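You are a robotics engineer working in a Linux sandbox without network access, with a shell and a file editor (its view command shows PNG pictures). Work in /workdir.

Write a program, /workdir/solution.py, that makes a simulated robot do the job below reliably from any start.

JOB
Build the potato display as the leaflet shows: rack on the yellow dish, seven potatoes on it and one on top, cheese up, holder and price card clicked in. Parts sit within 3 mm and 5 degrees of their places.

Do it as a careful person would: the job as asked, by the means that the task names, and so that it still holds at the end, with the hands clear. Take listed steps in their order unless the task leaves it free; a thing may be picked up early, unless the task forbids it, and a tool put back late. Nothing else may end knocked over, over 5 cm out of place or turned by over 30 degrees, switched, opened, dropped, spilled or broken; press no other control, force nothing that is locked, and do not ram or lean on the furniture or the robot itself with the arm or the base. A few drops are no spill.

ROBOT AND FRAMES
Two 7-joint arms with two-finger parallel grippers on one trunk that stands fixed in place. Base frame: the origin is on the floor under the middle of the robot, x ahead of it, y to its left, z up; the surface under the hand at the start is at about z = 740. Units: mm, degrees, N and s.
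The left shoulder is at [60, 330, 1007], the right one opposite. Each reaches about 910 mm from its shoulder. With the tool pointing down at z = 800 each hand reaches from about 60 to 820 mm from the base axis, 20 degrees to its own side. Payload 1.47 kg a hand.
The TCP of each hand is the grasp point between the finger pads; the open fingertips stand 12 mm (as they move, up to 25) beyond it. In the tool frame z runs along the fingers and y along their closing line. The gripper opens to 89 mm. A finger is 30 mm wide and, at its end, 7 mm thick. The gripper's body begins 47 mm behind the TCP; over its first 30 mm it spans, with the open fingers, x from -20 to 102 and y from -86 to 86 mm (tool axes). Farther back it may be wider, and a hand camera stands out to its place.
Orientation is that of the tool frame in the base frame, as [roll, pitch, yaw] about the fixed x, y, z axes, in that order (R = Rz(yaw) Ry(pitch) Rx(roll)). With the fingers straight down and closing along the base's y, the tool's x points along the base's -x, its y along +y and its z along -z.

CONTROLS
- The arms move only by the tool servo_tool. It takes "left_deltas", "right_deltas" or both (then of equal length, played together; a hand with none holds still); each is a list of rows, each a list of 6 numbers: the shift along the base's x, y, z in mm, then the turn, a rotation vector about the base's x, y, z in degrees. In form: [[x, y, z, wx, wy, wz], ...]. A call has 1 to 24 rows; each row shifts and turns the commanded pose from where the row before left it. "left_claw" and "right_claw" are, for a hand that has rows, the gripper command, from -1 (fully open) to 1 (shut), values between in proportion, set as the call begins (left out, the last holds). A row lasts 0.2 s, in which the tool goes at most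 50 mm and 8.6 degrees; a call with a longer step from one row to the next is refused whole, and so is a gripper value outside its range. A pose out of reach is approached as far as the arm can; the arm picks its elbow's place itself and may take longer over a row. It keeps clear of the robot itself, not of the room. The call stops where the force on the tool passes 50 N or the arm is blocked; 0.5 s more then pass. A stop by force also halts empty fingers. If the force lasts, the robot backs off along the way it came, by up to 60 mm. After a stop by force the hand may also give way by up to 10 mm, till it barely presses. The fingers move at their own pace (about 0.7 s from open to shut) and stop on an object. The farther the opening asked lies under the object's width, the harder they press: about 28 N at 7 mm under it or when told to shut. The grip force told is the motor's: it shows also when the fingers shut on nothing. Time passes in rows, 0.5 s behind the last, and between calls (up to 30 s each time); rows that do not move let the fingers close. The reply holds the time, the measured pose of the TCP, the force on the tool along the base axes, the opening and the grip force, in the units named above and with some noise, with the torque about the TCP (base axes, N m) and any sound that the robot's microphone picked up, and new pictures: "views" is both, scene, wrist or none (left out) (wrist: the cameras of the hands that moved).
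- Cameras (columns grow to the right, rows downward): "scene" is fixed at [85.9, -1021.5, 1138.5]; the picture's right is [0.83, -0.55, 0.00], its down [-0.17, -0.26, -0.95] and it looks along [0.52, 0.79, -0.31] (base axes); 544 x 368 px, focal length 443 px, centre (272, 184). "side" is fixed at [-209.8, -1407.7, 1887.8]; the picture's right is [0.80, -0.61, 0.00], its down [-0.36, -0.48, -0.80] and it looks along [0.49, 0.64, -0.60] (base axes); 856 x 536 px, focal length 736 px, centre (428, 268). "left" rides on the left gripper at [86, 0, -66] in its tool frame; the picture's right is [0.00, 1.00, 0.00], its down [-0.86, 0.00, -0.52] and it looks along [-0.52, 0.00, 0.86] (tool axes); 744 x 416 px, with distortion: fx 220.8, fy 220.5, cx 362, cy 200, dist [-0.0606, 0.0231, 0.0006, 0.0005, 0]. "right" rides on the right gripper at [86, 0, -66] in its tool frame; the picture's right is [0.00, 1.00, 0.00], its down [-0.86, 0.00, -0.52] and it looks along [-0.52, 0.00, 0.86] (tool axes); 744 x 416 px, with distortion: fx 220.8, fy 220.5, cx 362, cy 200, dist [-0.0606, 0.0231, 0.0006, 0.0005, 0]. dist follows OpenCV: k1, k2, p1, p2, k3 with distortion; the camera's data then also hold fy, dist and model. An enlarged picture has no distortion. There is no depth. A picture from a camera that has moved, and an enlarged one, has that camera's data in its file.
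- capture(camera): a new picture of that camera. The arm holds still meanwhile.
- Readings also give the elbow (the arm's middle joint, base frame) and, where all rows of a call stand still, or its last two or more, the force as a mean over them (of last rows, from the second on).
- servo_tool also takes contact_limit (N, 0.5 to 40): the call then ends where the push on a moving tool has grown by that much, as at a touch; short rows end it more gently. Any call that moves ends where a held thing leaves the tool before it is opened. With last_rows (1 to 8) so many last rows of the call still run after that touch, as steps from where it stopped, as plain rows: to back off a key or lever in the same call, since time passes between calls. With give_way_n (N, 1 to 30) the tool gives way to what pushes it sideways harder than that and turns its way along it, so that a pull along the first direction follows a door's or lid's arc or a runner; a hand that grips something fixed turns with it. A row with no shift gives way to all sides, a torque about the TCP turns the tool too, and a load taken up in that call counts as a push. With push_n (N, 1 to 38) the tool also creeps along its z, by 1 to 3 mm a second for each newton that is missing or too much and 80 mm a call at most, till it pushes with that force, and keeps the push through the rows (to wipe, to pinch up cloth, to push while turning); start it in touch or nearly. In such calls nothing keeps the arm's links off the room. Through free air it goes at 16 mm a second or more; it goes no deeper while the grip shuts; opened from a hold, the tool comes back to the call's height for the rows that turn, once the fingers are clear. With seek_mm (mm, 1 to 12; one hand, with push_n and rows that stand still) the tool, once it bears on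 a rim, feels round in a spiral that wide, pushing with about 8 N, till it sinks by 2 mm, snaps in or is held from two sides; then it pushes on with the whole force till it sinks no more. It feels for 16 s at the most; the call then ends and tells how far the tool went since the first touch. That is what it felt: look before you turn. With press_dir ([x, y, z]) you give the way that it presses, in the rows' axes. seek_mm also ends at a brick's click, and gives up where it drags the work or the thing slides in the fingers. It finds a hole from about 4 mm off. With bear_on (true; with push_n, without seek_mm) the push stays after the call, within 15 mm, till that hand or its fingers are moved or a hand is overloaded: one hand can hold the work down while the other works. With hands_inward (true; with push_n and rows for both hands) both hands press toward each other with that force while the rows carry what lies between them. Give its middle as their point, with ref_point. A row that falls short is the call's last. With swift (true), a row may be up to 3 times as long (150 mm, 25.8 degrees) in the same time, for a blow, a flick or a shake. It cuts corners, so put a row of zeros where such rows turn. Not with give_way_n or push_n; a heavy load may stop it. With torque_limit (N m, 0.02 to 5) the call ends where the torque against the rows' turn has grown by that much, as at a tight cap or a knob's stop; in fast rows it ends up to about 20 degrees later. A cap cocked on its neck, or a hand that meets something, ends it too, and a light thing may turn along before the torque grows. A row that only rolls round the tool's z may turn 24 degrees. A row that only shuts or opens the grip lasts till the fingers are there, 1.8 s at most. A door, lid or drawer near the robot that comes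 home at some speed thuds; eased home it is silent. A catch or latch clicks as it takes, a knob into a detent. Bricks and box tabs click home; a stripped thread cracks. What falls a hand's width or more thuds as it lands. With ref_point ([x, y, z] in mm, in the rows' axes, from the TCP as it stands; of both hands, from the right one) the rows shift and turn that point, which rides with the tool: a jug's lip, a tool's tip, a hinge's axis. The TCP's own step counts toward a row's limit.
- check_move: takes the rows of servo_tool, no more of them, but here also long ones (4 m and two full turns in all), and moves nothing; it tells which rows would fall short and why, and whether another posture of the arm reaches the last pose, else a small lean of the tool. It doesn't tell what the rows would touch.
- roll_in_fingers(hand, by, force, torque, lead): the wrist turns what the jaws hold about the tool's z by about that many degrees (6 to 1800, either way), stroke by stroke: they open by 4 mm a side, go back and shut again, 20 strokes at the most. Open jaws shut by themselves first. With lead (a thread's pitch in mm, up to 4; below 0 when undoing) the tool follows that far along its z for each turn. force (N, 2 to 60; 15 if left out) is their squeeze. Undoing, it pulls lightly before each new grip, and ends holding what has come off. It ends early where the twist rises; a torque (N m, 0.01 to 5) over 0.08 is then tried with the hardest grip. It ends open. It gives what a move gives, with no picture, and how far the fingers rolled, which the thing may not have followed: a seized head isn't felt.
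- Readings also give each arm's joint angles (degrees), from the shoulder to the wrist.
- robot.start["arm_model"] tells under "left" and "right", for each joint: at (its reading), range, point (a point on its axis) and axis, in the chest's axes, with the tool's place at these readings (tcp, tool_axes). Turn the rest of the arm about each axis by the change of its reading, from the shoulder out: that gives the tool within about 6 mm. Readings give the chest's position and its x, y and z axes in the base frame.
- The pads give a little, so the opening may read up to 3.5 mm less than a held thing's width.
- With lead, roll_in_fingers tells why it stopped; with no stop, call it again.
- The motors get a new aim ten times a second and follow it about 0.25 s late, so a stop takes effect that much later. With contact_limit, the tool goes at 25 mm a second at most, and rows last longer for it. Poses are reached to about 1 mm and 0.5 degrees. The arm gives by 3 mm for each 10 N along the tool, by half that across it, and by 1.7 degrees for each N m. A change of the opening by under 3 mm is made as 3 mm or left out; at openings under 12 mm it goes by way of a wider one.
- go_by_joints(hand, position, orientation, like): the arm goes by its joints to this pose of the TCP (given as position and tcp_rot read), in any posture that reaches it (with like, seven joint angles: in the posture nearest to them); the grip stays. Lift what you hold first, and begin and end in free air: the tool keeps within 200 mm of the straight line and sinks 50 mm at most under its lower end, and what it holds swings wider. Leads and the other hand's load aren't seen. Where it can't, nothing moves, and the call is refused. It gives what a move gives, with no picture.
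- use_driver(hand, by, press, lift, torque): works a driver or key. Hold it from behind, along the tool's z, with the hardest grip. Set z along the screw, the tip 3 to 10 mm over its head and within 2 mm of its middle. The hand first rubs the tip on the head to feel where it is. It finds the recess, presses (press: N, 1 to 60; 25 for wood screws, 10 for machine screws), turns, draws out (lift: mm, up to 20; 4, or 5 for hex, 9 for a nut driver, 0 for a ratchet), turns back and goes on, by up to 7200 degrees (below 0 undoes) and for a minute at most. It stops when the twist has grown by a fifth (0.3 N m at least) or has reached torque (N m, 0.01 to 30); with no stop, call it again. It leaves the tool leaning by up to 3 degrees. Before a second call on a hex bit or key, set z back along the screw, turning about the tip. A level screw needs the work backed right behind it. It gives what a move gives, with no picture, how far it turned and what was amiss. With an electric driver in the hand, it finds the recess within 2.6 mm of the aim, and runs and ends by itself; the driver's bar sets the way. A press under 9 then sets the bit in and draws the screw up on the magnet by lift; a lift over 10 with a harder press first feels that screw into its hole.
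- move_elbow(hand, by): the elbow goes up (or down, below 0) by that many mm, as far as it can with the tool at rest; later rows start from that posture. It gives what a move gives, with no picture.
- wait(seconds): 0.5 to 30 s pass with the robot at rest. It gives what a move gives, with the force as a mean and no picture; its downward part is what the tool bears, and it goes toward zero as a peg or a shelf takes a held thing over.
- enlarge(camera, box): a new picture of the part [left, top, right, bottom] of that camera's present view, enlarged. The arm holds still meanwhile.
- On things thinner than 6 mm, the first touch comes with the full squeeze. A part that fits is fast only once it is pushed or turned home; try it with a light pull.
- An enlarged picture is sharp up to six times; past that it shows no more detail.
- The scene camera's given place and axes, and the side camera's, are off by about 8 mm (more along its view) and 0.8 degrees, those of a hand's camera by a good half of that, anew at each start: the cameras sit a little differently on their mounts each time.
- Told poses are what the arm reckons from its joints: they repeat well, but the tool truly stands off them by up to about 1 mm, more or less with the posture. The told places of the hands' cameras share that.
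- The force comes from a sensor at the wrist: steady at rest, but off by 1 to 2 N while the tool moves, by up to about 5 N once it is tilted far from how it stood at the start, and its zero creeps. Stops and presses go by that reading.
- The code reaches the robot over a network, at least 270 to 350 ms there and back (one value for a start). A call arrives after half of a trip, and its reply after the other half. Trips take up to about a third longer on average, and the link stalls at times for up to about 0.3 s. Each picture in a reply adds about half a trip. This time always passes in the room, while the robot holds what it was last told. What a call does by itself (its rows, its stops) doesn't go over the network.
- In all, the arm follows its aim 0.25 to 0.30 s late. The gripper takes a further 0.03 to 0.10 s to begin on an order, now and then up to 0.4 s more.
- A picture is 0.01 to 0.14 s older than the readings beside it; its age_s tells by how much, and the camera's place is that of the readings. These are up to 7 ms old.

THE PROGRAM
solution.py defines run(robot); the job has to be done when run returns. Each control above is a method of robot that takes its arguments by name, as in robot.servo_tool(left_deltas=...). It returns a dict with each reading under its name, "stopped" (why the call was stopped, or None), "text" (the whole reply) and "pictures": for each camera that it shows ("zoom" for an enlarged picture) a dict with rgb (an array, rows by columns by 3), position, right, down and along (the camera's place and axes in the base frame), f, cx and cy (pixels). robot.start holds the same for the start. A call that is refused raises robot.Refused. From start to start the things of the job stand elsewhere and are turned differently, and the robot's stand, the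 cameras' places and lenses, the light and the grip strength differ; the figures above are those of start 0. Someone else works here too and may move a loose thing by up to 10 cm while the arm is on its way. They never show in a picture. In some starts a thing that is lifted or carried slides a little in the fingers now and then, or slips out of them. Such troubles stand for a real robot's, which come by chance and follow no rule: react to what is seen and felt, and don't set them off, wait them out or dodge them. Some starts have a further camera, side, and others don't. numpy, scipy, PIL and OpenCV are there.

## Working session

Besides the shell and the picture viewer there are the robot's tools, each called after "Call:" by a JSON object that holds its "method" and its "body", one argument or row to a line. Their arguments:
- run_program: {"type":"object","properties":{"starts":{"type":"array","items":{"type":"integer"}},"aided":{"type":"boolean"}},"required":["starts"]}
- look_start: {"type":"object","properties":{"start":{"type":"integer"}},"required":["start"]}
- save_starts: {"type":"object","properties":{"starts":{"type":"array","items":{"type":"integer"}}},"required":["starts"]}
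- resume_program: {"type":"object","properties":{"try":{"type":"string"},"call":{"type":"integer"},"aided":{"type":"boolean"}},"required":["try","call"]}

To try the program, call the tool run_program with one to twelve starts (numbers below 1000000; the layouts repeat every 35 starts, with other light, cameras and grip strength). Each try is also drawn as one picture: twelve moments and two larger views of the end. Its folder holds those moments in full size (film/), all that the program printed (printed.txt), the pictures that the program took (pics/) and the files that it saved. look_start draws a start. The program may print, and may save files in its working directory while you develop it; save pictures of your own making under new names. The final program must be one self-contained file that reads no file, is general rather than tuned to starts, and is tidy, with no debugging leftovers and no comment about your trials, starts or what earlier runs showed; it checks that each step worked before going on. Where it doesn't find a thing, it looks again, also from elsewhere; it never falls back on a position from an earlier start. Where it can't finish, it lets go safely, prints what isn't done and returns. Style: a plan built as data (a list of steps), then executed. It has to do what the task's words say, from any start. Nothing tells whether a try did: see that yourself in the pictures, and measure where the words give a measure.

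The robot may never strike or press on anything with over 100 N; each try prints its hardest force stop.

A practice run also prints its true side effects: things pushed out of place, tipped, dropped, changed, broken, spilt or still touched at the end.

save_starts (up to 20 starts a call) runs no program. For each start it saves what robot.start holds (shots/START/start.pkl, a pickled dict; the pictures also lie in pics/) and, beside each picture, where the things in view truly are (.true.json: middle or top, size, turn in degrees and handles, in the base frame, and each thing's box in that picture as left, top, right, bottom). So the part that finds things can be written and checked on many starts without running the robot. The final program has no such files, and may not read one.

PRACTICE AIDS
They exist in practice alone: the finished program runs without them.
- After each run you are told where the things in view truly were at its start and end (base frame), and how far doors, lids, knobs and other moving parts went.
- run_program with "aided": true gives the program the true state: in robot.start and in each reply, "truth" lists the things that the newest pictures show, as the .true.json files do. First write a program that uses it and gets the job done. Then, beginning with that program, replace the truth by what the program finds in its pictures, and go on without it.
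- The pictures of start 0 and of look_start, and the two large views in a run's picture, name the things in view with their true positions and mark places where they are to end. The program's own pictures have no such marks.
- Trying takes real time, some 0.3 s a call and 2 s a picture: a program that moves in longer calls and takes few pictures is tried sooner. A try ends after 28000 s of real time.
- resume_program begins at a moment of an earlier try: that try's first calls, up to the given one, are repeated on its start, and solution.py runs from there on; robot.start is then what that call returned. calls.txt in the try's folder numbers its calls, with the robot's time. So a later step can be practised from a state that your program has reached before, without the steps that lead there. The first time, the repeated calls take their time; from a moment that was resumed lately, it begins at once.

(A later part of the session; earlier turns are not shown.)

```bash
cd /workdir/dev; wc -l p*.py; cat p6_job.py
```

```text
    88 p0_head.py
   114 p1_geom.py
   120 p2_potato.py
    15 p3_calib.py
   158 p3_edges.py
   123 p4_rack.py
   192 p4_sign.py
   261 p5_hand.py
   145 p5_moves.py
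   942 p6_job.py
    49 p7_plan.py
  2207 total


# ---------------------------------------------------------------- the job

class Job:
    """What is known of the table, and for each step of the plan a way to do it and a way to check it."""

    def __init__(self, robot):
        self.left, self.right = Hand(robot, 'left'), Hand(robot, 'right')
        self.height = 935
        self.dish = self.rack = self.rack_in_dish = self.block = self.holder = self.card = self.found = None
        self.dish_home = self.block_home = self.table_edge = None
        self.tray, self.rack_trim = None, np.zeros(2)
        self.calibrated, self.begun, self.filled, self.clicked = set(), set(), set(), set()
        self.clutter, self.missed, self.fallen, self.doubts = [], [], {}, collections.Counter()
        self.attempt = 0

    def close_enough(self, pose, place, shift, angle):
        """Whether a part sits on its place; the bounds widen a little with each attempt."""
        slack = 1 + 0.2 * min(self.attempt, 4)
        return pose is not None and apart(pose, place) < shift * slack and angle_between(pose, place) < angle * slack

    def last_look(self, name, shown):
        """Breaks off where a last look misses a thing; if it is found there again and again, touch has to tell."""
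        self.doubts[name] += not shown
        need(shown or self.doubts[name] > 2, f'the {name} is not where it was')

    def park(self, hand):
        if apart(hand.aim, PARKING[hand.name]) > 5:
            hand.travel(PARKING[hand.name], self.height, width=None if hand.holds else OPEN)
        if hand.twist > 35 and not hand.holds:
            with contextlib.suppress(hand.robot.Refused):
                hand.swing(hand.pose)

    def make_ready(self, hand):
        """Gets the other hand out of the way, and this arm out of a twisted posture."""
        self.park(self.left if hand is self.right else self.right)
        if hand.twist > 70 and not hand.holds:
            self.park(hand)

    # ---- looking for things

    def look_from(self, pose):
        """Brings the right hand to a viewpoint, no lower than clears the display."""
        self.make_ready(self.right)
        self.right.travel(self.right.aloft(pose, self.height), self.height)

    def candidates(self, known, spot, farthest, nearest=330):
        """Where a thing was last seen, and then where wide pictures from several viewpoints suggest that it is."""
        def in_bounds(x, y):
            return x > nearest and y < self.tray[1, 3] and norm((x, y) - self.right.shoulder[:2]) < farthest

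        if known is not None:
            yield known
        for eye, tilt in VIEWPOINTS:
            self.look_from(self.right.eye_at(eye, 0, tilt))
            poses = [pose for pose in spot(self.right.picture()) if in_bounds(*pose[:2, 3])]
            yield from [pose for k, pose in enumerate(poses) if all(apart(pose, other) > 30 for other in poses[:k])][:2]

    def overhead(self, pose, height, half):
        self.look_from(self.right.eye_over(pose[:3, 3], height))
        return self.right.close_up(pose[:3, 3], half)

    def find_dish(self):
        """Measures the dish from above and returns the picture."""
        for guess in self.candidates(self.dish, spot_dish, 790):
            for _ in range(3):
                view = self.overhead(guess, 310, 165)
                dish = see_dish(view, guess)
                if dish is None:
                    break
                if apart(dish, guess) < 12:
                    self.dish = dish
                    return view
                guess = dish
        raise Trouble('the dish is not to be seen')

    def find_rack_on_dish(self):
        """The rack as it lies on the dish, or None."""
        view, rack = self.find_dish(), None
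        if self.rack_in_dish is not None:
            rack = see_rack(view, nearby(self.dish @ self.rack_in_dish, x=(4, 2), y=(4, 2)), count_cells=False)
        if rack is None:
            rack = see_rack(view, nearby(self.dish @ RACK_SEAT, x=(12, 2), y=(12, 2), yaw=(6, 1.5)))
        if rack is None or rack[2, 3] < RIM_Z - 15:
            return None
        self.rack, self.rack_in_dish = rack, inv(self.dish) @ rack
        return rack

    def confirm_rack(self, view, free=AXES, model=RACK):
        """Measures the rack again in a picture; it must not have moved."""
        rack = see_rack(view, nearby(self.rack, x=(4, 2), y=(4, 2)), free, False, model)
        need(rack is not None and apart(rack, self.rack) < 3 and angle_between(rack, self.rack) < 2.5,
             'the rack is not where it was')
        self.rack = rack

    def find_loose_rack(self):
        """The rack on the table or, if it has been taken up before, askew on the dish."""
        for height in (RACK_Z, RIM_Z + 4) if 'rack' in self.begun else (RACK_Z,):
            for guess in self.candidates(None, lambda view: spot_rack(view, height), 790):
                rack = see_lying_rack(self.overhead(guess, 330, 185), guess)
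                if rack is not None:
                    self.table_edge = self.table_edge or rack[1, 3] - 140
                    return rack
        raise Trouble('the rack is not to be seen')

    def find_block(self):
        """Measures the block from above and returns the picture."""
        for guess in self.candidates(self.block, spot_block, 990):
            self.look_from(self.right.eye_at(apply(guess, (0, -120, 360)), 0, 30))
            view = self.right.close_up(shifted(guess, z=35)[:3, 3], 135)
            block = see_block(view, guess)
            if block is not None:
                self.block = block
                return view
        raise Trouble('the block is not to be seen')

    def potato_near(self, hand, guess, radius=30):
        return see_potato(hand.close_up(guess[:3, 3], radius + 20), any_way_up(guess), radius)[0]

    def near_leaflet(self, points):
        """Whether any of the points comes near the leaflet that leans behind the tray."""
        return (points[:, 0] - self.tray[0, 3] - 0.35 * (points[:, 2] - 827)).max() > 180

    def fallen_potato(self, hand, blob):
        """The ways that a yellow thing may lie: on its side if its cheese shows from any side, else face down."""
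        for facing in hand.bearing(blob) + np.array([150, 90, 30, -30, -90, -150]):
            poses = [hand.eye_on(blob[:3, 3], 270, facing, tilt) for tilt in (-8, 0, 10, 20)]
            poses = [pose for pose in poses
                     if hand.stretch(pose) < REACH and not self.near_leaflet(apply(pose, CAMERA_CORNERS))]
            if poses:
                hand.travel(poses[0], poses[0][2, 3])
                guesses = (tipped(blob, tilt, facing + np.arange(-45, 46, 15)) for tilt in (74, 90, 50))
                potato = see_potato(hand.close_up(blob[:3, 3] - (0, 0, 15), 50), guesses, 25)[0]
                if potato is not None:
                    return [potato]
        hand.travel(hand.eye_over(blob[:3, 3], 230), self.height)
        return see_face_down(hand.close_up(blob[:3, 3] - (0, 0, 28), 60), blob)

    def misses(self, pose):
        """How often the fingers have failed to take a potato there."""
        return sum(apart(pose, other) < 25 for other in self.missed)

    def neighbours(self, hand, blob, blobs):
        """What lies round a yellow thing; those close by are measured, or else taken to fill a circle."""
        others = []
        for other in (other for other in blobs if other is not blob):
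            seen = self.potato_near(hand, other) if apart(other, blob) < 80 else other
            others += [seen] if seen is not None and tilt_of(seen) < 15 else [other, other @ level(0, 0, 0, 90)]
        return others

    def spare_among(self, hand, blobs):
        """The potatoes among yellow things, the easy ones first, each with what lies round it."""
        def bother(blob):
            crowding = sum(apart(other, blob) < 80 for other in blobs)
            return self.misses(blob), crowding, norm(blob[:3, 3] - self.right.shoulder)

        doubtful = []
        for blob in sorted(blobs, key=bother):
            potato = self.potato_near(hand, blob)
            if potato is None or not stands(potato):
                doubtful.append(blob)
            elif potato[2, 3] < blob[2, 3] + 45:
                yield potato, self.neighbours(hand, blob, blobs)
        for blob in doubtful:
            hand = min(self.left, self.right, key=lambda hand: hand.stretch(blob @ tool((0, 0, 0), 0)))
            self.make_ready(hand)
            ways = self.fallen_potato(hand, blob)
            others = self.neighbours(hand, blob, blobs) if ways else []
            yield from ((potato, others) for potato in ways)

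    def yellow_things(self, hand, eye, tilt):
        """What may be potatoes beside the dish, as seen from one viewpoint."""
        self.make_ready(hand)
        hand.travel(hand.eye_at(eye, 0, tilt), self.height, width=OPEN)
        return [blob for blob in spot_potatoes(hand.picture(), POTATO_Z)
                if norm(blob[:2, 3] - eye[:2]) < 380 and not self.behind_dish(blob, eye)
                and (self.block is None or apart(blob, self.block) > 135)]

    def behind_dish(self, blob, eye):
        """Whether the line of sight to a yellow thing meets the dish or what lies on it."""
        if self.dish is None:
            return False
        part = (RIM_Z + 45 - blob[2, 3]) / (eye[2] - blob[2, 3])
        return beyond_rim(self.dish, line(blob[:3, 3], blob[:3, 3] + part * (eye - blob[:3, 3]), 4)).min() < 5

    def tray_known(self):
        return self.tray is not None

    def look_for_tray(self):
        blobs = self.yellow_things(self.left, LOOKOUTS[self.attempt % len(LOOKOUTS)], 31)
        self.tray = need(find_tray([blob for blob in blobs if 300 < blob[0, 3] < 790]), 'the potatoes are not to be seen')

    def loose_potatoes(self):
        """Potatoes beside the dish, from one viewpoint after another."""
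        def in_bounds(blob):
            x, y = blob[:2, 3] - self.tray[:2, 3]
            return -345 < x < 170 and -560 < y < 220

        views = [(self.left, apply(self.tray, eye), 18) for eye in TRAY_VIEWS]
        views += [(self.right, *view) for view in VIEWPOINTS]
        for count, (hand, eye, tilt) in enumerate(views):
            blobs = list(filter(in_bounds, self.yellow_things(hand, eye, tilt)))
            self.clutter = blobs + (self.clutter if count else [])
            yield from self.spare_among(hand, blobs)

    def stray_potatoes(self):
        """Potatoes on the rack that fill no place, beginning with one that has just missed its own."""
        seated = [self.place(other) for other in self.filled]
        if self.found is not None:
            yield self.found, seated
        blobs = [blob for blob in spot_potatoes(self.find_dish(), self.place('middle')[2, 3])
                 if beyond_rim(self.dish, blob[:3, 3]) < 0 and all(apart(blob, place) > 30 for place in seated)]
        for potato, others in self.spare_among(self.right, blobs):
            yield potato, others + seated

    # ---- the cameras

    def camera_known(self, name):
        return name in self.calibrated

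    def calibrate(self, name):
        """Finds how a hand's camera sits on its mount by looking at one potato from five sides."""
        def viewpoints(potato):
            return [hand.eye_on(potato[:3, 3], distance, hand.bearing(potato) / 2 + facing, tilt) @ level(0, side, 0)
                    for facing, tilt, distance, side in CALIBRATION_VIEWS]

        hand, bound = self.left if name == 'left' else self.right, REACH + 40 + 15 * self.attempt
        suitable = (upright(potato, POTATO_Z) for potato, _ in self.loose_potatoes()
                    if tilt_of(potato) < 10 and max(map(hand.stretch, viewpoints(potato))) < bound)
        potato = need(next(itertools.islice(suitable, self.attempt // 2, None), None), 'no potato is within reach')
        self.make_ready(hand)
        sightings = []
        for pose in viewpoints(potato):
            hand.travel(hand.in_reach(pose), 900 if sightings else self.height)
            view = hand.close_up(potato[:3, 3], 55)
            seen, points, pixels = see_potato(view, [any_way_round(potato)], 35)
            if seen is not None:
                potato = upright(seen, POTATO_Z)
                sightings.append((view, points, pixels))
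        need(len(sightings) >= 4, 'the potato was not seen from enough sides')
        mount, misfit = solve_mount(sightings, potato)
        need(misfit < 0.3, 'the pictures of the potato disagree')
        hand.mount = mount
        self.calibrated.add(name)

    # ---- the dish and the rack

    def card_tilts(self, rack):
        """The tilts of the hand with which it can bring the card to the holder of a rack."""
        seat = shifted(rack @ HOLDER_SEAT @ CARD_SEAT, z=22)
        return [tilt for tilt in (25, 35, 45, 55) if self.right.stretch(card_grip(seat, tilt)) <= REACH + 3]

    def within_reach(self, dish):
        """Whether the right hand reaches every place of the display with the dish at a pose."""
        rack = dish @ RACK_SEAT
        hovers = [rack @ tool((x, y, z + 40), 0) for x, y, z in PLACES.values()]
        return bool(self.card_tilts(rack)) and all(self.right.stretch(hover) <= REACH + 8 for hover in hovers)

    def dish_in_reach(self):
        self.find_dish()
        return self.within_reach(self.dish)

    def draw_dish(self):
        """Hooks two fingertips into the dish and draws it toward the robot."""
        hand, dish = self.right, self.dish
        self.dish_home = dish if self.dish_home is None else self.dish_home
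        ways = (way for way in range(0, 200, 2) if self.within_reach(dish @ level(0, 3 - way, 0)))
        way = need(next(ways, None), 'the dish is too far off')
        hook = dish @ tool((0, -90, -14), 90)
        hand.travel(shifted(hook, z=45), self.height, width=50)
        need(hand.push(hook, 5, 8), 'the fingers met the dish on their way in')
        need(hand.push(dish @ tool((0, -HOOK_REACH - way, -14), 90), 5, 25), 'the dish sticks')
        self.dish = dish @ level(0, -way, 0)
        hand.go(self.dish @ tool((0, -90, -14), 90), step=10)
        hand.rise(self.height, width=OPEN)

    def rack_sits(self):
        self.found = self.find_rack_on_dish() if 'rack' in self.begun else None
        return self.close_enough(self.found, self.dish @ RACK_SEAT, 1.0, 1.0) and self.found[2, 3] < self.dish[2, 3] + 6.5

    def choose_tab(self, rack, seat):
        """The tab and the side to hold the rack by, so that the arm is at ease at both ends of the way."""
        def strain(choice):
            grips = [shifted(tab_grip(pose, *choice), z=40) for pose in (rack, seat)]
            return sum(max(0, self.right.stretch(grip) - 600) * 3 + 0.05 * self.right.stretch(grip)
                       + max(0, self.right.wrist_turn(grip) - 130) for grip in grips)
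< truncated lines 300-672 >
... that already stands in the socket is taken there."""
        if self.holder is None or self.right.holds:
            self.bring_holder()
        else:
            self.take_holder(self.holder)
        self.height = 990
        self.click_in('holder', self.holder_seat, self.line_up_holder, SOCKET[2], 16)
        self.leave_holder()

    def watch_sign(self):
        """A picture of the holder's bar and the card from the left hand."""
        bar = apply(self.holder, (0, 0, 150))
        toward = self.left.bearing(self.holder) + 12
        eyes = [self.left.eye_at(bar - turn('z', toward) @ (back, 0, -130), toward + 188, -15)
                for back in range(280, 540, 20)]
        pose = self.left.easiest(eyes, REACH - 30)
        if apart(self.left.aim, pose) > 10:
            if not self.right.holds:
                self.park(self.right)
            self.left.travel(pose, self.height)
        return self.left.close_up(bar, 75)

    def bar_in(self, view, box):
        """The holder as the left hand sees it."""
        look = view, holder_model(view, self.holder, 95, box), lightness
        guesses = nearby(self.holder, x=(9, 1.5), z=(9, 1.5))
        return need(see_outline([look], guesses, UPRIGHT), 'the holder is not where it was')

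    def card_seat(self):
        return self.holder @ CARD_SEAT

    def line_up_card(self, depth):
        """Measures the card against the bar in one picture, so that what the left arm is off drops out."""
        hand, seat = self.right, self.card_seat()
        for _ in range(4):
            hand.pause()
            view = self.watch_sign()
            bar = self.bar_in(view, BAR)
            card = see_card_at_bar(view, bar, hand.slid((10, 2), (12, 1.5)), (0, 55))
            hand.seen_holding(None if card is None else self.holder @ inv(bar) @ card, 'card')
            hover = shifted(hand.carrying_to(seat), z=depth + 15)
            lined_up = apart(hand.pose @ hand.load, seat) < 0.6 and angle_between(hand.pose, hover) < 0.8
            hand.settle(hover)
            if lined_up:
                break

    def card_sits(self):
        if 'card' not in self.begun or self.right.holds:
            return False
        view = self.watch_sign()
        bar = self.bar_in(view, BAR_FRONT)
        card = see_card_at_bar(view, bar, nearby(bar @ CARD_SEAT, x=(4, 2), z=(12, 2), pitch=(6, 3)), (18, 71))
        self.card = None if card is None else self.holder @ inv(bar) @ card
        return self.is_home('card', self.card, self.card_seat(), 2.5, 3)

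    def take_card(self, card):
        """Takes a standing card by its upper edge; if it stands in the block, after a last look at that."""
        hand = self.right
        grip = card_grip(card, self.card_tilt(card)[0])
        hand.travel(shifted(grip, z=35), self.height, width=24)
        if card[2, 3] < BLOCK_Z:
            view = hand.picture()
            edges = block_model(view, self.block)
            look = view, edges[edges[:, 0] < 0], woodiness
            block = see_outline([look], nearby(self.block, x=(9, 3), y=(9, 3)), FLAT, gap=3, least=0.3)
            self.last_look('block', block is not None and apart(block, self.block) < 8)
        hand.settle(shifted(grip, z=25))
        need(hand.push(grip, 5, 4), 'the fingers met the card on their way down')
        hand.take(card, 0.8, 3.5, 'card')

    def bring_card(self):
        """Takes the card from the block, or from where it has fallen, and carries it over the holder."""
        hand = self.right
        if not hand.holds:
            standing = see_standing_card(self.find_block(), self.block)
            if (standing is None or tilt_of(standing) > 1) and self.find_fallen('card'):
                self.pick_up_card()
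            else:
                self.take_card(need(standing, 'the card is not to be seen'))
                hand.go(shifted(hand.aim, z=45), step=8)
        above = shifted(self.card_seat(), z=30)
        if apart(hand.aim @ hand.load, above) > 60:
            besides = [hand.carrying_to(above @ level(130, -back, 0)) for back in range(0, 121, 30)]
            beside = hand.easiest(besides, REACH - 10)
            hand.rise(beside[2, 3], step=25)
            hand.go(beside, step=30)
        hand.go(hand.carrying_to(above), step=20)

    def set_card(self):
        """Clicks the card into the holder; one that already stands in the slot is taken there."""
        hand = self.right
        if self.card is None or hand.holds:
            self.bring_card()
        else:
            self.take_card(self.card)
        self.height = 1045
        self.click_in('card', self.card_seat, self.line_up_card, BAR[1][2] - CARD_SEAT[2, 3], 10)
        hand.let_go(30)
        hand.go(shifted(hand.aim, *self.holder[:3, :3] @ (50, -5, 40)), step=15)
        hand.let_go(OPEN)

    # ---- a holder or card that has fallen

    def find_fallen(self, name):
        """Whether the holder or the card is found lying on the table; the search begins where it was last left."""
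        def spot(view):
            poses = spot_holder(view) if name == 'holder' else spot_cards(view, self.block)
            return [pose for pose in poses
                    if beyond_rim(self.dish, pose[:3, 3]) > 0 and pose[1, 3] > self.right_bound() - 160]

        see = see_lying_holder if name == 'holder' else see_lying_card
        for guess in self.candidates(self.fallen.get(name), spot, 920, 215):
            self.fallen[name] = see(self.overhead(guess, 330, 110), guess, self.block)
            if self.fallen[name] is not None:
                self.block_home = self.block if self.block_home is None else self.block_home
                return True
        return False

    def room_on_table(self, pose):
        """How much room the right hand has with its fingertips down on the table; below zero where it cannot go."""
        hand, fingers = self.right, apply(pose, list(itertools.product((-15, 15), (-24, 0, 24), (25, 10))))
        balls = np.r_[self.display(), placed(self.block, BLOCK_BALLS)]
        return min(beyond_block(self.block, fingers).min(), hand.clearance(pose, balls),
                   REACH + 8 - hand.stretch(shifted(pose, z=20)), 160 - hand.wrist_turn(pose))

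    def take_lying_holder(self, grip):
        """Lowers the open fingers astride the holder till they touch, and shuts them just above that."""
        hand = self.right
        hand.travel(shifted(grip, z=self.fallen['holder'][2, 3] + 37 - TABLE_Z), self.height, width=32)
        hand.settle(hand.aim)
        need(not hand.push(shifted(grip, z=-6), 3, 3), 'the fingers do not find the table')
        hand.settle(shifted(hand.pose, z=0.8))
        lying = upright(self.fallen['holder'], TABLE_Z + 4 + hand.pose[2, 3] - grip[2, 3])
        hand.take(lying @ HOLDER_LYING, 8, 19, 'holder')

    def pick_up_holder(self):
        """Takes a fallen holder by its neck; one that cannot be taken so is first laid where it can."""
        def room_at(lying):
            parts = apply(lying, [(-49, 0, 0), (49, 0, 0), (0, -123, 0)])
            grips = neck_grip(lying), hand.carrying_to(lying @ HOLDER_LYING)
            room = min(beyond_block(self.block, parts).min() - 10, beyond_rim(self.dish, parts).min() - 10,
                       parts[:, 1].min() - self.right_bound() + 40, *map(self.room_on_table, grips))
            strain = sum(0.05 * hand.wrist_turn(grip) + 0.1 * max(0, 380 - hand.stretch(grip)) for grip in grips)
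            return min(room, 20) - strain

        hand = self.right
        for _ in range(4):
            need(self.find_fallen('holder'), 'the holder is not to be seen')
            lying = self.fallen['holder']
            if tilt_of(lying) < 5 and lying[2, 3] < TABLE_Z + 12 and self.room_on_table(neck_grip(lying)) > 5:
                self.take_lying_holder(neck_grip(lying))
                hand.source = self.block @ HOLDER_STAND
                return
            grips = [grip for grip in lying_grips(lying) if self.room_on_table(grip) > -10]
            need(len(grips) > 0, 'the holder has fallen out of reach')
            grips.sort(key=lambda grip: -min(self.room_on_table(grip), 8))
            self.take_lying_holder(grips[self.attempt % len(grips)])
            goal = max((level(x, y, TABLE_Z + 5, yaw) for x, y in OPEN_GROUND for yaw in range(-240, 1, 20)), key=room_at)
            hand.travel(shifted(hand.carrying_to(goal @ HOLDER_LYING), z=30), 900, step=25)
            hand.push(shifted(hand.aim, z=-35), 3, 3)
            self.fallen['holder'] = goal
            hand.let_go(32)
            hand.withdraw(self.height)
        raise Trouble('the holder does not come to lie where it can be taken')

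    def drag(self, spots, goals, spin=0):
        """Presses the fingertips on the first spot that it can drag to its goal; parted ones also turn the thing."""
        def feasible(stroke):
            return max(map(hand.stretch, stroke)) < REACH + 8 and self.room_along(stroke) > 5

        hand = self.right
        facing = hand.bearing(level(*spots[0]))
        manners = ((0, spin), (0, 0), (20, 0), (35, 0), (50, 0))
        strokes = ((fingertips_on(spot, facing + aside - twirl / 2, tilt),
                    fingertips_on(goal, facing + aside + twirl / 2, tilt))
                   for spot, goal in zip(spots, goals) for tilt, twirl in manners for aside in (0, -30, 30, -60, 60))
        start, end = need(next(filter(feasible, strokes), None), 'what is to be dragged lies out of reach')
        hand.travel(shifted(start, z=25), self.height, width=20 if spin else 0)
        need(not hand.push(shifted(start, z=-10), 3, 3), 'the fingers find nothing to drag')
        end[2, 3] = hand.aim[2, 3]
        hand.follow(hand.path(end, 5, 4, (0, 0, 0)), push_n=8, press_dir=[0, 0, -1], contact_limit=20)
        hand.aim = hand.pose
        hand.withdraw(self.height)

    def drag_card(self, card, stop, spin):
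        """Drags the card toward a stop; it follows most of the way and part of the turn."""
        def bother(spot):
            return 0.002 * spot @ way - min(beyond_block(self.block, spot), 50)

        way = (stop - card[:3, 3]) * (1, 1, 0)
        way *= min(1.1, 110 / norm(way))
        spots = [spot for radius in (16, 28) for spot in sorted(apply(card, ring((0, 0, 1), radius)), key=bother)]
        self.drag(spots, spots + way, np.clip(spin / 0.6, -90, 90))
        self.fallen['card'] = shifted(card, *0.8 * way)

    def free_card(self, card):
        """Drags the block from under a card that leans on it."""
        along, uphill = apply(inv(self.block), card[:3, 3])[0], -card[:3, 2] * (1, 1, 0) / norm(card[:2, 2])
        spots = apply(self.block, [(x, 0, 0) for x in sorted(range(-100, 101, 10), key=abs) if abs(x - along) > 80])
        self.drag(spots, spots + 28 * uphill)
        self.block = shifted(self.block, *25 * uphill)
        self.find_block()

    def pinch_card(self, card, tilt, edge):
        """Takes a card that juts over the table's front edge by its faces, with a level hand."""
        hand, card = self.right, upright(card, TABLE_Z + 2) @ CARD_LYING
        grip = card_grip(card, tilt)
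        foremost = apply(inv(edge) @ grip, [(15, 0, 25), (-15, 0, 25)])[:, 0].max()
        grip = shifted(grip, *edge[:3, 0] * min(0, -3 - foremost))
        upper, lower = edge @ tool((100, 0, 260), -90), grip @ level(0, 0, -30)
        hand.travel(upper, self.height, width=24)
        posture = list(hand.read('joint angles'))
        try:
            hand.swing(shifted(lower, z=200), LEVEL_POSTURE)
            hand.go(lower, step=15)
            hand.settle(lower)
            need(hand.push(grip, 4, 4), 'the fingers met something on their way to the card')
            hand.take(card, 0.8, 3.5, 'card')
            hand.source = self.block @ CARD_STAND
        finally:
            hand.withdraw(TABLE_Z + 200)
            hand.swing(upper, posture)

    def pick_up_card(self):
        """Drags a fallen card to the table's front edge, turning it on the way, and takes it there."""
        def room_at(points):
            return np.min([beyond_block(self.block, points) - 62, beyond_rim(self.dish, points) - 100,
                           points[:, 1] - rightmost, 865 - norm(points[:, :2] - hand.shoulder[:2], axis=1)], 0)

        hand, tilt = self.right, min(self.card_tilts(self.rack), default=55)
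        hand.travel(hand.eye_at(EDGE_VIEW, 0, 0), self.height, width=OPEN)
        edge = need(see_table_edge(hand.picture()), 'the table\'s edge is not to be seen')
        rightmost = min(edge[1, 3], self.right_bound()) - 20
        for _ in range(25):
            card = self.fallen['card']
            x, y, _ = apply(inv(edge), card[:3, 3])
            spin = wrap(yaw_of(edge) + 120 - tilt - yaw_of(card))
            if tilt_of(card) > 10 and beyond_block(self.block, card[:3, 3]) < 55:
                self.free_card(card)
            elif x > 160 or abs(y) > 20 or abs(spin) > (15 if x < 60 else 8):
                lane, corners = apply(edge, (210 if x < 140 else 100, 0, 0)), apply(self.block, ROUND_BLOCK)
                self.drag_card(card, plan_route(upright(card, TABLE_Z)[:3, 3], lane, corners, room_at), spin)
            elif x > 14:
                self.drag_card(card, apply(edge, (max(10, x / 4), 0, 0)), spin)
            else:
                return self.pinch_card(card, tilt, edge)
            need(self.find_fallen('card'), 'the card is not to be seen')
        raise Trouble('the card does not come to the table\'s edge')

    # ---- ending a step

    def hands_clear(self):
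        return all(not hand.holds and apart(hand.aim, PARKING[hand.name]) < 5 for hand in (self.left, self.right))

    def clear_hands(self):
        self.recover()
        self.park(self.left)
        self.park(self.right)

    def put_back(self, hand):
        """Sets what a hand holds down where it was taken; what is fast stays where it is."""
        if not hand.is_fast():
            source = hand.carrying_to(hand.source)
            hand.travel(shifted(source, z=40), self.height)
            hand.push(shifted(source, z=-1), 3, 5)
            need(hand.pose[2, 3] < source[2, 3] + 5, 'something is in the way')
        hand.let_go(hand.load_width + 14)

    def recover(self, for_good=False):
        """Puts what is held back and raises both hands; for good, what cannot be put back is set down where it is."""
        for hand in (self.left, self.right):
            hand.ease_off()
            if hand.holds:
                with contextlib.suppress(Trouble):
                    self.put_back(hand)
            if hand.holds and for_good:
                hand.push(shifted(hand.aim, z=TABLE_Z + 25 - hand.aim[2, 3]), 5, 3)
                hand.let_go(hand.load_width + 14)
            if not hand.holds and (hand.load is not None or hand.read('width') < 10):
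                hand.let_go(hand.read('width') + 20)
            hand.withdraw(self.height)
            if not hand.holds:
                hand.let_go(OPEN)
```

```bash
cd /workdir/dev; sed -n 296,680p p6_job.py
```

```text
            self.right.go(shifted(self.right.aim, *1.4 * tucked * away, 5), step=5)

    def set_rack(self):
        """Sets the rack on the dish; after a near miss the aim is trimmed by most of that miss."""
        hand, seat, self.rack_in_dish = self.right, self.dish @ RACK_SEAT, None
        if self.found is not None and apart(self.found, seat) < 3:
            self.rack_trim += 0.8 * (seat - self.found)[:2, 3]
        seat = shifted(seat, *self.rack_trim)
        if not hand.holds:
            rack = self.find_loose_rack() if self.found is None else self.found
            grip = tab_grip(rack, *self.choose_tab(rack, seat))
            hand.travel(shifted(grip, z=40), self.height, width=30)
            again = see_rack(hand.picture(), nearby(rack, x=(4, 2), y=(4, 2)), FLAT, count_cells=False)
            self.last_look('rack', again is not None and apart(again, rack) < 3)
            need(hand.push(grip, 5, 8), 'the fingers met the rack on their way down')
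            hand.take(rack, 0.8, 3.5, 'rack')
            self.begun.add('rack')
            self.slide_clear(rack)
        centre = hand.load[:3, 3]
        near = apart(hand.source, seat) < 30 and angle_between(hand.source, seat) < 10
        height = hand.carrying_to(seat)[2, 3] + 32 if near else self.height
        hand.rise(height, step=20)
        hand.go(hand.under(hand.carrying_to(seat), height), step=30, spin=7, pivot=centre)
        hand.go(shifted(hand.carrying_to(seat), z=32), step=15, pivot=centre)
        for rise in (12, 3):
            view = hand.picture()
            self.last_look('dish', dish_still_at(view, self.dish))
            hand.seen_holding(see_rack(view, hand.slid((6, 1.5), (10, 1.25)), count_cells=False), 'rack')
            hand.settle(shifted(hand.carrying_to(seat), z=rise))
        hand.push(shifted(hand.carrying_to(seat), z=-1.5), 1, 6)
        hand.let_go(14)
        hand.rise(self.height, step=20)
        hand.let_go(OPEN)

    # ---- the potatoes

    def place(self, name):
        return upright(self.rack) @ level(*PLACES[name])

    def potato_sits(self, name):
        self.found = None
        self.filled.discard(name)
        if name in self.begun and not self.right.holds:
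            need(self.find_rack_on_dish(), 'the rack is not seen on the dish')
            potato = self.potato_near(self.right, self.place(name))
            if potato is not None and (name != 'top' or potato[2, 3] > self.place(name)[2, 3] - 15):
                self.found = potato
        if self.close_enough(self.found, self.place(name), 1.5, 2.5):
            self.filled.add(name)
        return name in self.filled

    def room_for(self, hand, pose, width, others):
        """Whether a hand reaches a pose from above and keeps clear of potatoes, dish, leaflet and pouches there."""
        plumb, half, beside_dish = tool(pose[:3, 3], facing_of(pose)), width / 2, pose[2, 3] < RIM_Z
        fingers = apply(plumb, [(x, side * (half + out), 0) for x in (-15, 0, 15) for side in (-1, 1) for out in (0, 9)])
        knuckles = apply(plumb, [(x, side * (half + 25), 0) for x in (-15, 15) for side in (-1, 1)])
        camera = apply(pose, CAMERA_CORNERS)
        balls = ([(*apply(other, (0, 0, -20)), 32) for other in others + list(map(self.place, self.filled))]
                 + [(*point, 0) for point in apply(self.dish, DISH[::4, :3])])
        hemmed_in = beside_dish and (beyond_rim(self.dish, np.r_[knuckles, camera]).min() < 2 or self.near_leaflet(camera)
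                                     or camera[:, 1].max() > self.tray[1, 3] + 215)
        return (hand.stretch(shifted(pose, z=45)) < REACH + (-15 if beside_dish else 10) and hand.wrist_turn(pose) < 160
                and clear_of(others, fingers) and hand.clearance(pose, np.array(balls)) > -12 and not hemmed_in)

    def take_potato(self, potato, grip):
        """Looks at a potato once more from just above it, and takes it."""
        hand, hold = grip.hand, tool((0, 0, 0), grip.spin, grip.tilt)
        self.make_ready(hand)
        hand.travel(shifted(stance(potato) @ hold, z=55), self.height, width=grip.width)
        if stands(potato) or (grip.spin == 0 and tilt_of(potato) < 120):
            seen = see_potato(hand.close_up(potato[:3, 3], 42), [leaning(potato)], 22)[0]
            need(seen is not None and apart(seen, potato) < 10, 'the potato is not where it was')
            potato = seen
        hand.settle(shifted(stance(potato) @ hold, z=25 if stands(potato) else 45))
        need(hand.push(stance(potato) @ hold, 5, 6), 'the fingers met something on their way down')
        hand.take(potato, 47, grip.width - 7, 'potato')

    def free_spot(self, hand, potato, held_at, others):
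        """A tool pose that sets a potato down, as upright as may be, where there is room and the right hand reaches."""
        def release(spot, facing):
            poses = (tool(spot, facing, tilt) for tilt in range(-10, 46 if tilt_of(potato) < 120 else 61, 5))
            return min(poses, key=lambda pose: tilt_of(pose @ load))

        load, facings = inv(held_at) @ potato, [0, 30, -30, 60, -60, 90, -90]
        if stands(potato):
            facings = facing_of(held_at) - wrap(yaw_of(potato), 180) + np.array([0, 180, 90, -90])
        others = others + [blob for blob in self.clutter if apart(blob, potato) > 30]
        spots = [spot for spot in apply(self.tray, [(x, y, POTATO_GRIP[2]) for x, y in FREE_SPOTS])
                 if all(norm(spot[:2] - other[:2, 3]) > 82 for other in others) and beyond_rim(self.dish, spot) > 75
                 and self.right.stretch(tool(spot + (0, 0, 45), 0)) < REACH - 20]
        poses = (release(spot, facing) for spot in spots for facing in facings)
        return next((pose for pose in poses if self.room_for(hand, pose, 80, others)), None)

    def move_aside(self, hand, others):
        """Sets the potato in a hand down on a free spot."""
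        pose = need(self.free_spot(hand, hand.source, hand.pose, others), 'there is no free spot')
        short = hand.source[2, 3] < RIM_Z and apart(pose, hand.aim) < 260 and stands(hand.source)
        hand.travel(shifted(pose, z=55), 860 if short else self.height - 20, step=30)
        hand.push(shifted(pose, z=-16), 5, 3)
        need(hand.holds, 'the potato has left the fingers')
        if hand.pose[2, 3] > pose[2, 3] + 10:
            return self.move_aside(hand, others + [level(*pose[:3, 3])])
        hand.let_go(hand.load_width + 12)
        hand.go(shifted(hand.aim, z=45), step=15)

    def goes_straight_on(self, potato, grip):
        """Whether a grip holds a potato so that it can be set on the rack."""
        return grip.hand is self.right and grip.spin % 180 == 0 and grip.tilt == 0 and tilt_of(potato) < 15

    def grips_for(self, potato, others):
        """The grips that there is room for and that lead on, less those that have failed twice."""
        def serves(grip):
            pose = stance(potato) @ tool((0, 0, 0), grip.spin, grip.tilt)
            return self.room_for(grip.hand, pose, grip.width, others) and (
                self.goes_straight_on(potato, grip) or self.free_spot(grip.hand, potato, pose, others) is not None)

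        return itertools.islice(filter(serves, potato_grips(potato, self.left, self.right)), self.misses(potato) // 2, None)

    def fetch_potato(self, name):
        """Takes a potato across its width in the right hand; one that cannot be taken so is first moved aside."""
        for _ in range(10):
            strays = self.stray_potatoes() if name in self.begun else []
            choices = ((potato, others, grip) for potato, others in itertools.chain(strays, self.loose_potatoes())
                       for grip in self.grips_for(potato, others))
            potato, others, grip = need(next(choices, None), 'no potato is to be had')
            self.found = None
            self.missed.append(potato)
            self.take_potato(potato, grip)
            self.missed.pop()
            if self.goes_straight_on(potato, grip):
                return
            self.move_aside(grip.hand, others)
        raise Trouble('no potato comes to lie where the right hand can take it')

    def set_potato(self, name):
        """Carries a potato over its place, measures it and the rack there, and sets it down."""
        hand = self.right
        if not hand.holds:
            self.fetch_potato(name)
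        self.begun.add(name)
        hand.travel(shifted(hand.carrying_to(self.place(name)), z=45), self.height - 20, step=30)
        need(hand.holds, 'the potato has left the fingers')
        self.confirm_rack(hand.picture())
        expected = hand.pose @ hand.load
        hand.seen_holding(see_potato(hand.close_up(expected[:3, 3], 38), [leaning(expected)], 14)[0], 'potato')
        need(hand.push(shifted(hand.carrying_to(self.place(name)), z=10), 5, 4), 'something lies in the potato\'s way')
        hand.settle(shifted(hand.carrying_to(self.place(name)), z=4))
        hand.push(shifted(hand.carrying_to(self.place(name)), z=-1.5), 1.5, 3)
        hand.let_go(62)
        hand.go(shifted(hand.aim, z=45), step=15)

    # ---- the block

    def card_tilt(self, card):
        """The tilt that serves best for taking a card and setting it in, and how far taking it stretches the arm."""
        tilts = self.card_tilts(self.rack) or [55]
        return min((self.right.stretch(shifted(card_grip(card, tilt), z=50)), tilt) for tilt in tilts)[::-1]

    def handy(self, block, margin=0):
        """Whether the right hand reaches holder and card with the block at a pose."""
        holder = shifted(stem_grip(block @ HOLDER_STAND), z=50)
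        return max(self.card_tilt(block @ CARD_STAND)[1], self.right.stretch(holder)) <= REACH - margin

    def block_in_reach(self):
        self.found = self.find_block()
        return self.handy(self.block, 0 if self.block_home is None else -4)

    def take_holder(self, holder, tilt=30, skew=0):
        """Takes the standing holder by its stem, after a last look at it."""
        hand, grip = self.right, stem_grip(holder, tilt, skew)
        hand.travel(past_bar(grip, skew), self.height, width=44)
        guesses = nearby(holder, x=(9, 1.5), y=(9, 1.5))
        view = hand.picture()
        seen = see_outline([(view, holder_model(view, holder, 26), lightness)], guesses, FLAT, least=0.4)
        self.last_look('holder', seen is not None and apart(seen, holder) < 6)
        need(hand.push(grip, 5, 8), 'the fingers met something on their way to the holder')
        hand.take(holder, 9, 14, 'holder')

    def leave_holder(self, skew=0):
        """Lets go of the stem and backs out from under the bar."""
        hand = self.right
        hand.let_go(36)
        hand.go(past_bar(hand.aim, skew), step=10)
        hand.rise(self.height, step=25)
        hand.let_go(OPEN)

    def display(self):
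        """Balls that cover what stands up from the rack."""
        potatoes = [(x, y, z - 18, 32) for x, y, z in map(PLACES.get, self.filled)]
        return placed(self.rack, RACK_BALLS + potatoes + ([] if self.holder is None else SIGN_BALLS))

    def room_along(self, stroke):
        """How far the right hand stays from the display along some poses, and above the first and the last."""
        display = self.display()
        above = [shifted(pose, z=rise) for pose in (stroke[0], stroke[-1]) for rise in range(40, 241, 40)]
        return min(self.right.clearance(pose, display) for pose in [*stroke, *above])

    def right_bound(self):
        """How far to the right the table is known to go, by where the rack and the block have lain."""
        return min(self.table_edge, apply(self.block, BLOCK_ENDS)[:, 1].min())

    def block_goal(self, tilt, skew):
        """Where to draw the block to; if it can be, to where the sign will leave room for shoving it back."""
        hand, display, edge, sign = self.right, self.display(), self.right_bound(), placed(self.rack, SIGN_BALLS)
        leaving = shifted(past_bar(stem_grip(HOLDER_STAND, tilt, skew), skew), z=-13)
        leaflet = max(self.tray[1, 3] - LEAFLET_SPAN, apply(self.block, BLOCK_ENDS)[:, 1].max()) + 10

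        def room_at(pose):
            ends = apply(pose, BLOCK_ENDS)[:, 1]
            return min(beyond_rim(self.dish, apply(pose, BLOCK_AND_HAND[:, :3])).min(), ends.min() - edge + 40,
                       5 * (leaflet - ends.max()), hand.clearance(pose @ leaving, display) + 15)

        def serves(pose, margin, room):
            return self.handy(pose, margin) and hand.clearance(shove_on_block(hand, pose, pose)[0], sign) > room

        goals = (plan_draw(self.block, lambda pose: serves(pose, margin, room), room_at, slips)
                 for slips in (SQUARELY, ASLANT) for margin, room in ((24, 20), (24, -np.inf), (10, -np.inf)))
        return next((goal for goal in goals if goal is not None), None)

    def plan_pull(self):
        """The tilt and skew of a grip on the holder's stem, and the block's way; a flat hand draws it only part way."""
        def stretch(block, manner=()):
            return self.right.stretch(stem_grip(block @ HOLDER_STAND, *manner))

        for manner in sorted(DRAW_GRIPS, key=lambda manner: max(REACH - 5, stretch(self.block, manner))):
            goal = self.block_goal(*manner)
            if goal is not None:
                way = arc(self.block, goal, 8)
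                near = [manner != DRAW_GRIPS[0] and stretch(pose) < 590 for pose in way] + [True]
                return manner, way[:near.index(True) + 1]
        raise Trouble('there is no room to draw the block')

    def draw_block(self):
        """Draws the block nearer by the holder's stem."""
        hand, block = self.right, self.block
        (tilt, skew), way = self.plan_pull()
        holder = need(see_standing_holder(self.found, block), 'the holder is not seen in the block')
        self.take_holder(holder, tilt, skew)
        self.block_home = block if self.block_home is None else self.block_home
        grip = inv(block) @ hand.aim
        moved = hand.follow([pose @ grip for pose in way], contact_limit=15)
        self.block = upright(hand.aim @ inv(grip), BLOCK_Z)
        self.leave_holder(skew)
        need(moved, 'the block sticks')

    def shove(self, way, width):
        """Pushes a thing with two fingertips that bear on its near side."""
        hand = self.right
        hand.travel(shifted(way[0], z=45), self.height, width=width)
        need(hand.push(way[0], 5, 6), 'the fingers met something on their way down')
        hand.follow(way[1:], contact_limit=30)
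        hand.go(backed_off(hand.aim, 15, 10), step=10)
        hand.rise(self.height, width=OPEN)

    def block_back(self):
        if self.block_home is None:
            return True
        self.find_block()
        return (apart(self.block, self.block_home) < 35 + 2 * self.attempt
                and angle_between(self.block, self.block_home) < 20)

    def return_block(self):
        """Shoves the block as near to its home as lets the hand stay clear of the display, or else drags it."""
        def cost(home):
            crowding = max(0, 45 - self.room_along(shove_on_block(self.right, self.block, home)))
            return apart(home, self.block_home) + angle_between(home, self.block_home) + 4 * crowding

        home = min(nearby(self.block_home, x=(18, 18), y=(18, 18), yaw=(12, 6)), key=cost)
        aside, ahead, _ = apply(inv(self.block), home[:3, 3])
        way = shove_on_block(self.right, self.block, home)
        if ahead > abs(aside) / 2 and self.room_along(way) > 5:
            self.shove(way, OPEN)
        else:
            home = self.block_home @ level(0, -15, 0)
            spots = drag_spots(self.block, home)
            self.drag(apply(self.block, spots), apply(home, spots))
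        self.block = home

    def dish_back(self):
        return self.dish_home is None or (self.find_dish() and apart(self.dish, self.dish_home) < 35)

    def return_dish(self):
        self.shove(plan_shove(self.right, self.dish, self.dish_home, (0, -DISH_HALF - 16, -6), (30,)), 60)
        self.dish = self.dish_home

    # ---- the holder and the card

    def push_home(self, goal, force, feeling):
        """Pushes what is held down, feeling for its mouth if asked; True where it snaps in or withstands a pull."""
        hand = self.right
        if hand.push(shifted(goal, z=-5), 1.5, force) and not hand.heard_snap and hand.read('contact_force')[2] < 3:
            hand.push(shifted(goal, z=-14), 1.5, force)
        if feeling and not hand.heard_snap and hand.pose[2, 3] > goal[2, 3] + 4 and hand.holds:
            hand.send([[0] * 6] * 2, push_n=force, seek_mm=4, press_dir=[0, 0, -1])
            hand.aim = hand.pose
        return hand.heard_snap or (hand.pose[2, 3] < goal[2, 3] + 4 and hand.is_fast())

    def click_in(self, name, seat, line_up, depth, force):
        """Clicks what is held into its seat; while it is above the mouth, the cameras line it up first."""
        hand = self.right
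        hand.heard_snap = False
        self.begun.add(name)
        for attempt in range(4):
            if (hand.aim @ hand.load)[2, 3] > seat()[2, 3] + depth:
                line_up(depth)
            goal = hand.carrying_to(seat())
            if hand.heard_snap or self.push_home(goal, force, feeling=attempt > 0):
                self.clicked.add(name)
                return
            need(hand.holds, f'the {name} has left the fingers')
            hand.go(shifted(hand.aim, z=goal[2, 3] + depth + 9 - hand.aim[2, 3]), step=5)
        raise Trouble(f'the {name} does not click in')

    def is_home(self, name, pose, seat, shift, angle):
        return name in self.clicked and self.close_enough(pose, seat, shift, angle) and pose[2, 3] < seat[2, 3] + 3

    def holder_seat(self):
        return upright(self.rack) @ HOLDER_SEAT

    def holder_sits(self):
        if 'holder' not in self.begun or self.right.holds:
            return False
        need(self.find_rack_on_dish(), 'the rack is not seen on the dish')
        seat = self.holder_seat()
        for height in (170, 240):
            self.holder = see_set_holder(self.overhead(seat @ level(0, 0, 125), height, 60), seat)
            if self.holder is not None:
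                break
        return self.is_home('holder', self.holder, seat, 4, 4)

    def line_up_holder(self, depth):
        """Measures the holder in the fingers where its grey tip shows against a potato, and brings it over the socket."""
        hand = self.right
        for _ in range(3):
            hand.go(hand.carrying_to(self.place('back right') @ level(0, 6, 18)), step=15)
            expected = hand.pose @ hand.load
            wide, close = hand.picture(), hand.close_up(expected[:3, 3], 30)
            looks = [(wide, bar_model(wide, expected), blackness(wide)), (close, tip_model(close, expected), greyness)]
            hand.seen_holding(see_outline(looks, hand.slid((6, 1.5), (10, 1)), AXES, least=0.4), 'holder')
            hand.go(shifted(hand.carrying_to(self.holder_seat()), z=58), step=15)
            hand.settle(shifted(hand.carrying_to(self.holder_seat()), z=depth + 6))
            wide, expected = hand.picture(), hand.pose @ hand.load
            self.confirm_rack(wide, FLAT, RACK_REAR)
            look = wide, bar_model(wide, expected), blackness(wide)
            again = see_outline([look], hand.slid((6, 1.5), (0, 1)), ('y', 'z'), least=0.4)
            if again is not None and norm(again[:3, 3] - expected[:3, 3]) < 1.3:
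                break
            hand.go(shifted(hand.aim, z=28), step=15)

    def bring_holder(self):
        """Takes the holder from the block, or from where it has fallen, and carries it over the rack."""
        hand = self.right
        if not hand.holds:
            need(self.find_rack_on_dish(), 'the rack is not seen on the dish')
            standing = see_standing_holder(self.find_block(), self.block)
            if standing is None:
                self.pick_up_holder()
            else:
                self.take_holder(standing)
            hand.go(shifted(hand.aim, z=35), step=8)
        over = hand.carrying_to(self.place('back right'))
        hand.travel(shifted(over, z=25), over[2, 3] + 44, step=30)

    def set_holder(self):
        """Clicks the holder into the rack; one that already stands in the socket is taken there."""
        if self.holder is None or self.right.holds:
            self.bring_holder()
        else:
            self.take_holder(self.holder)
        self.height = 990
        self.click_in('holder', self.holder_seat, self.line_up_holder, SOCKET[2], 16)
        self.leave_holder()

    def watch_sign(self):
        """A picture of the holder's bar and the card from the left hand."""
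        bar = apply(self.holder, (0, 0, 150))
        toward = self.left.bearing(self.holder) + 12
        eyes = [self.left.eye_at(bar - turn('z', toward) @ (back, 0, -130), toward + 188, -15)
                for back in range(280, 540, 20)]
        pose = self.left.easiest(eyes, REACH - 30)
        if apart(self.left.aim, pose) > 10:
            if not self.right.holds:
                self.park(self.right)
            self.left.travel(pose, self.height)
        return self.left.close_up(bar, 75)
```

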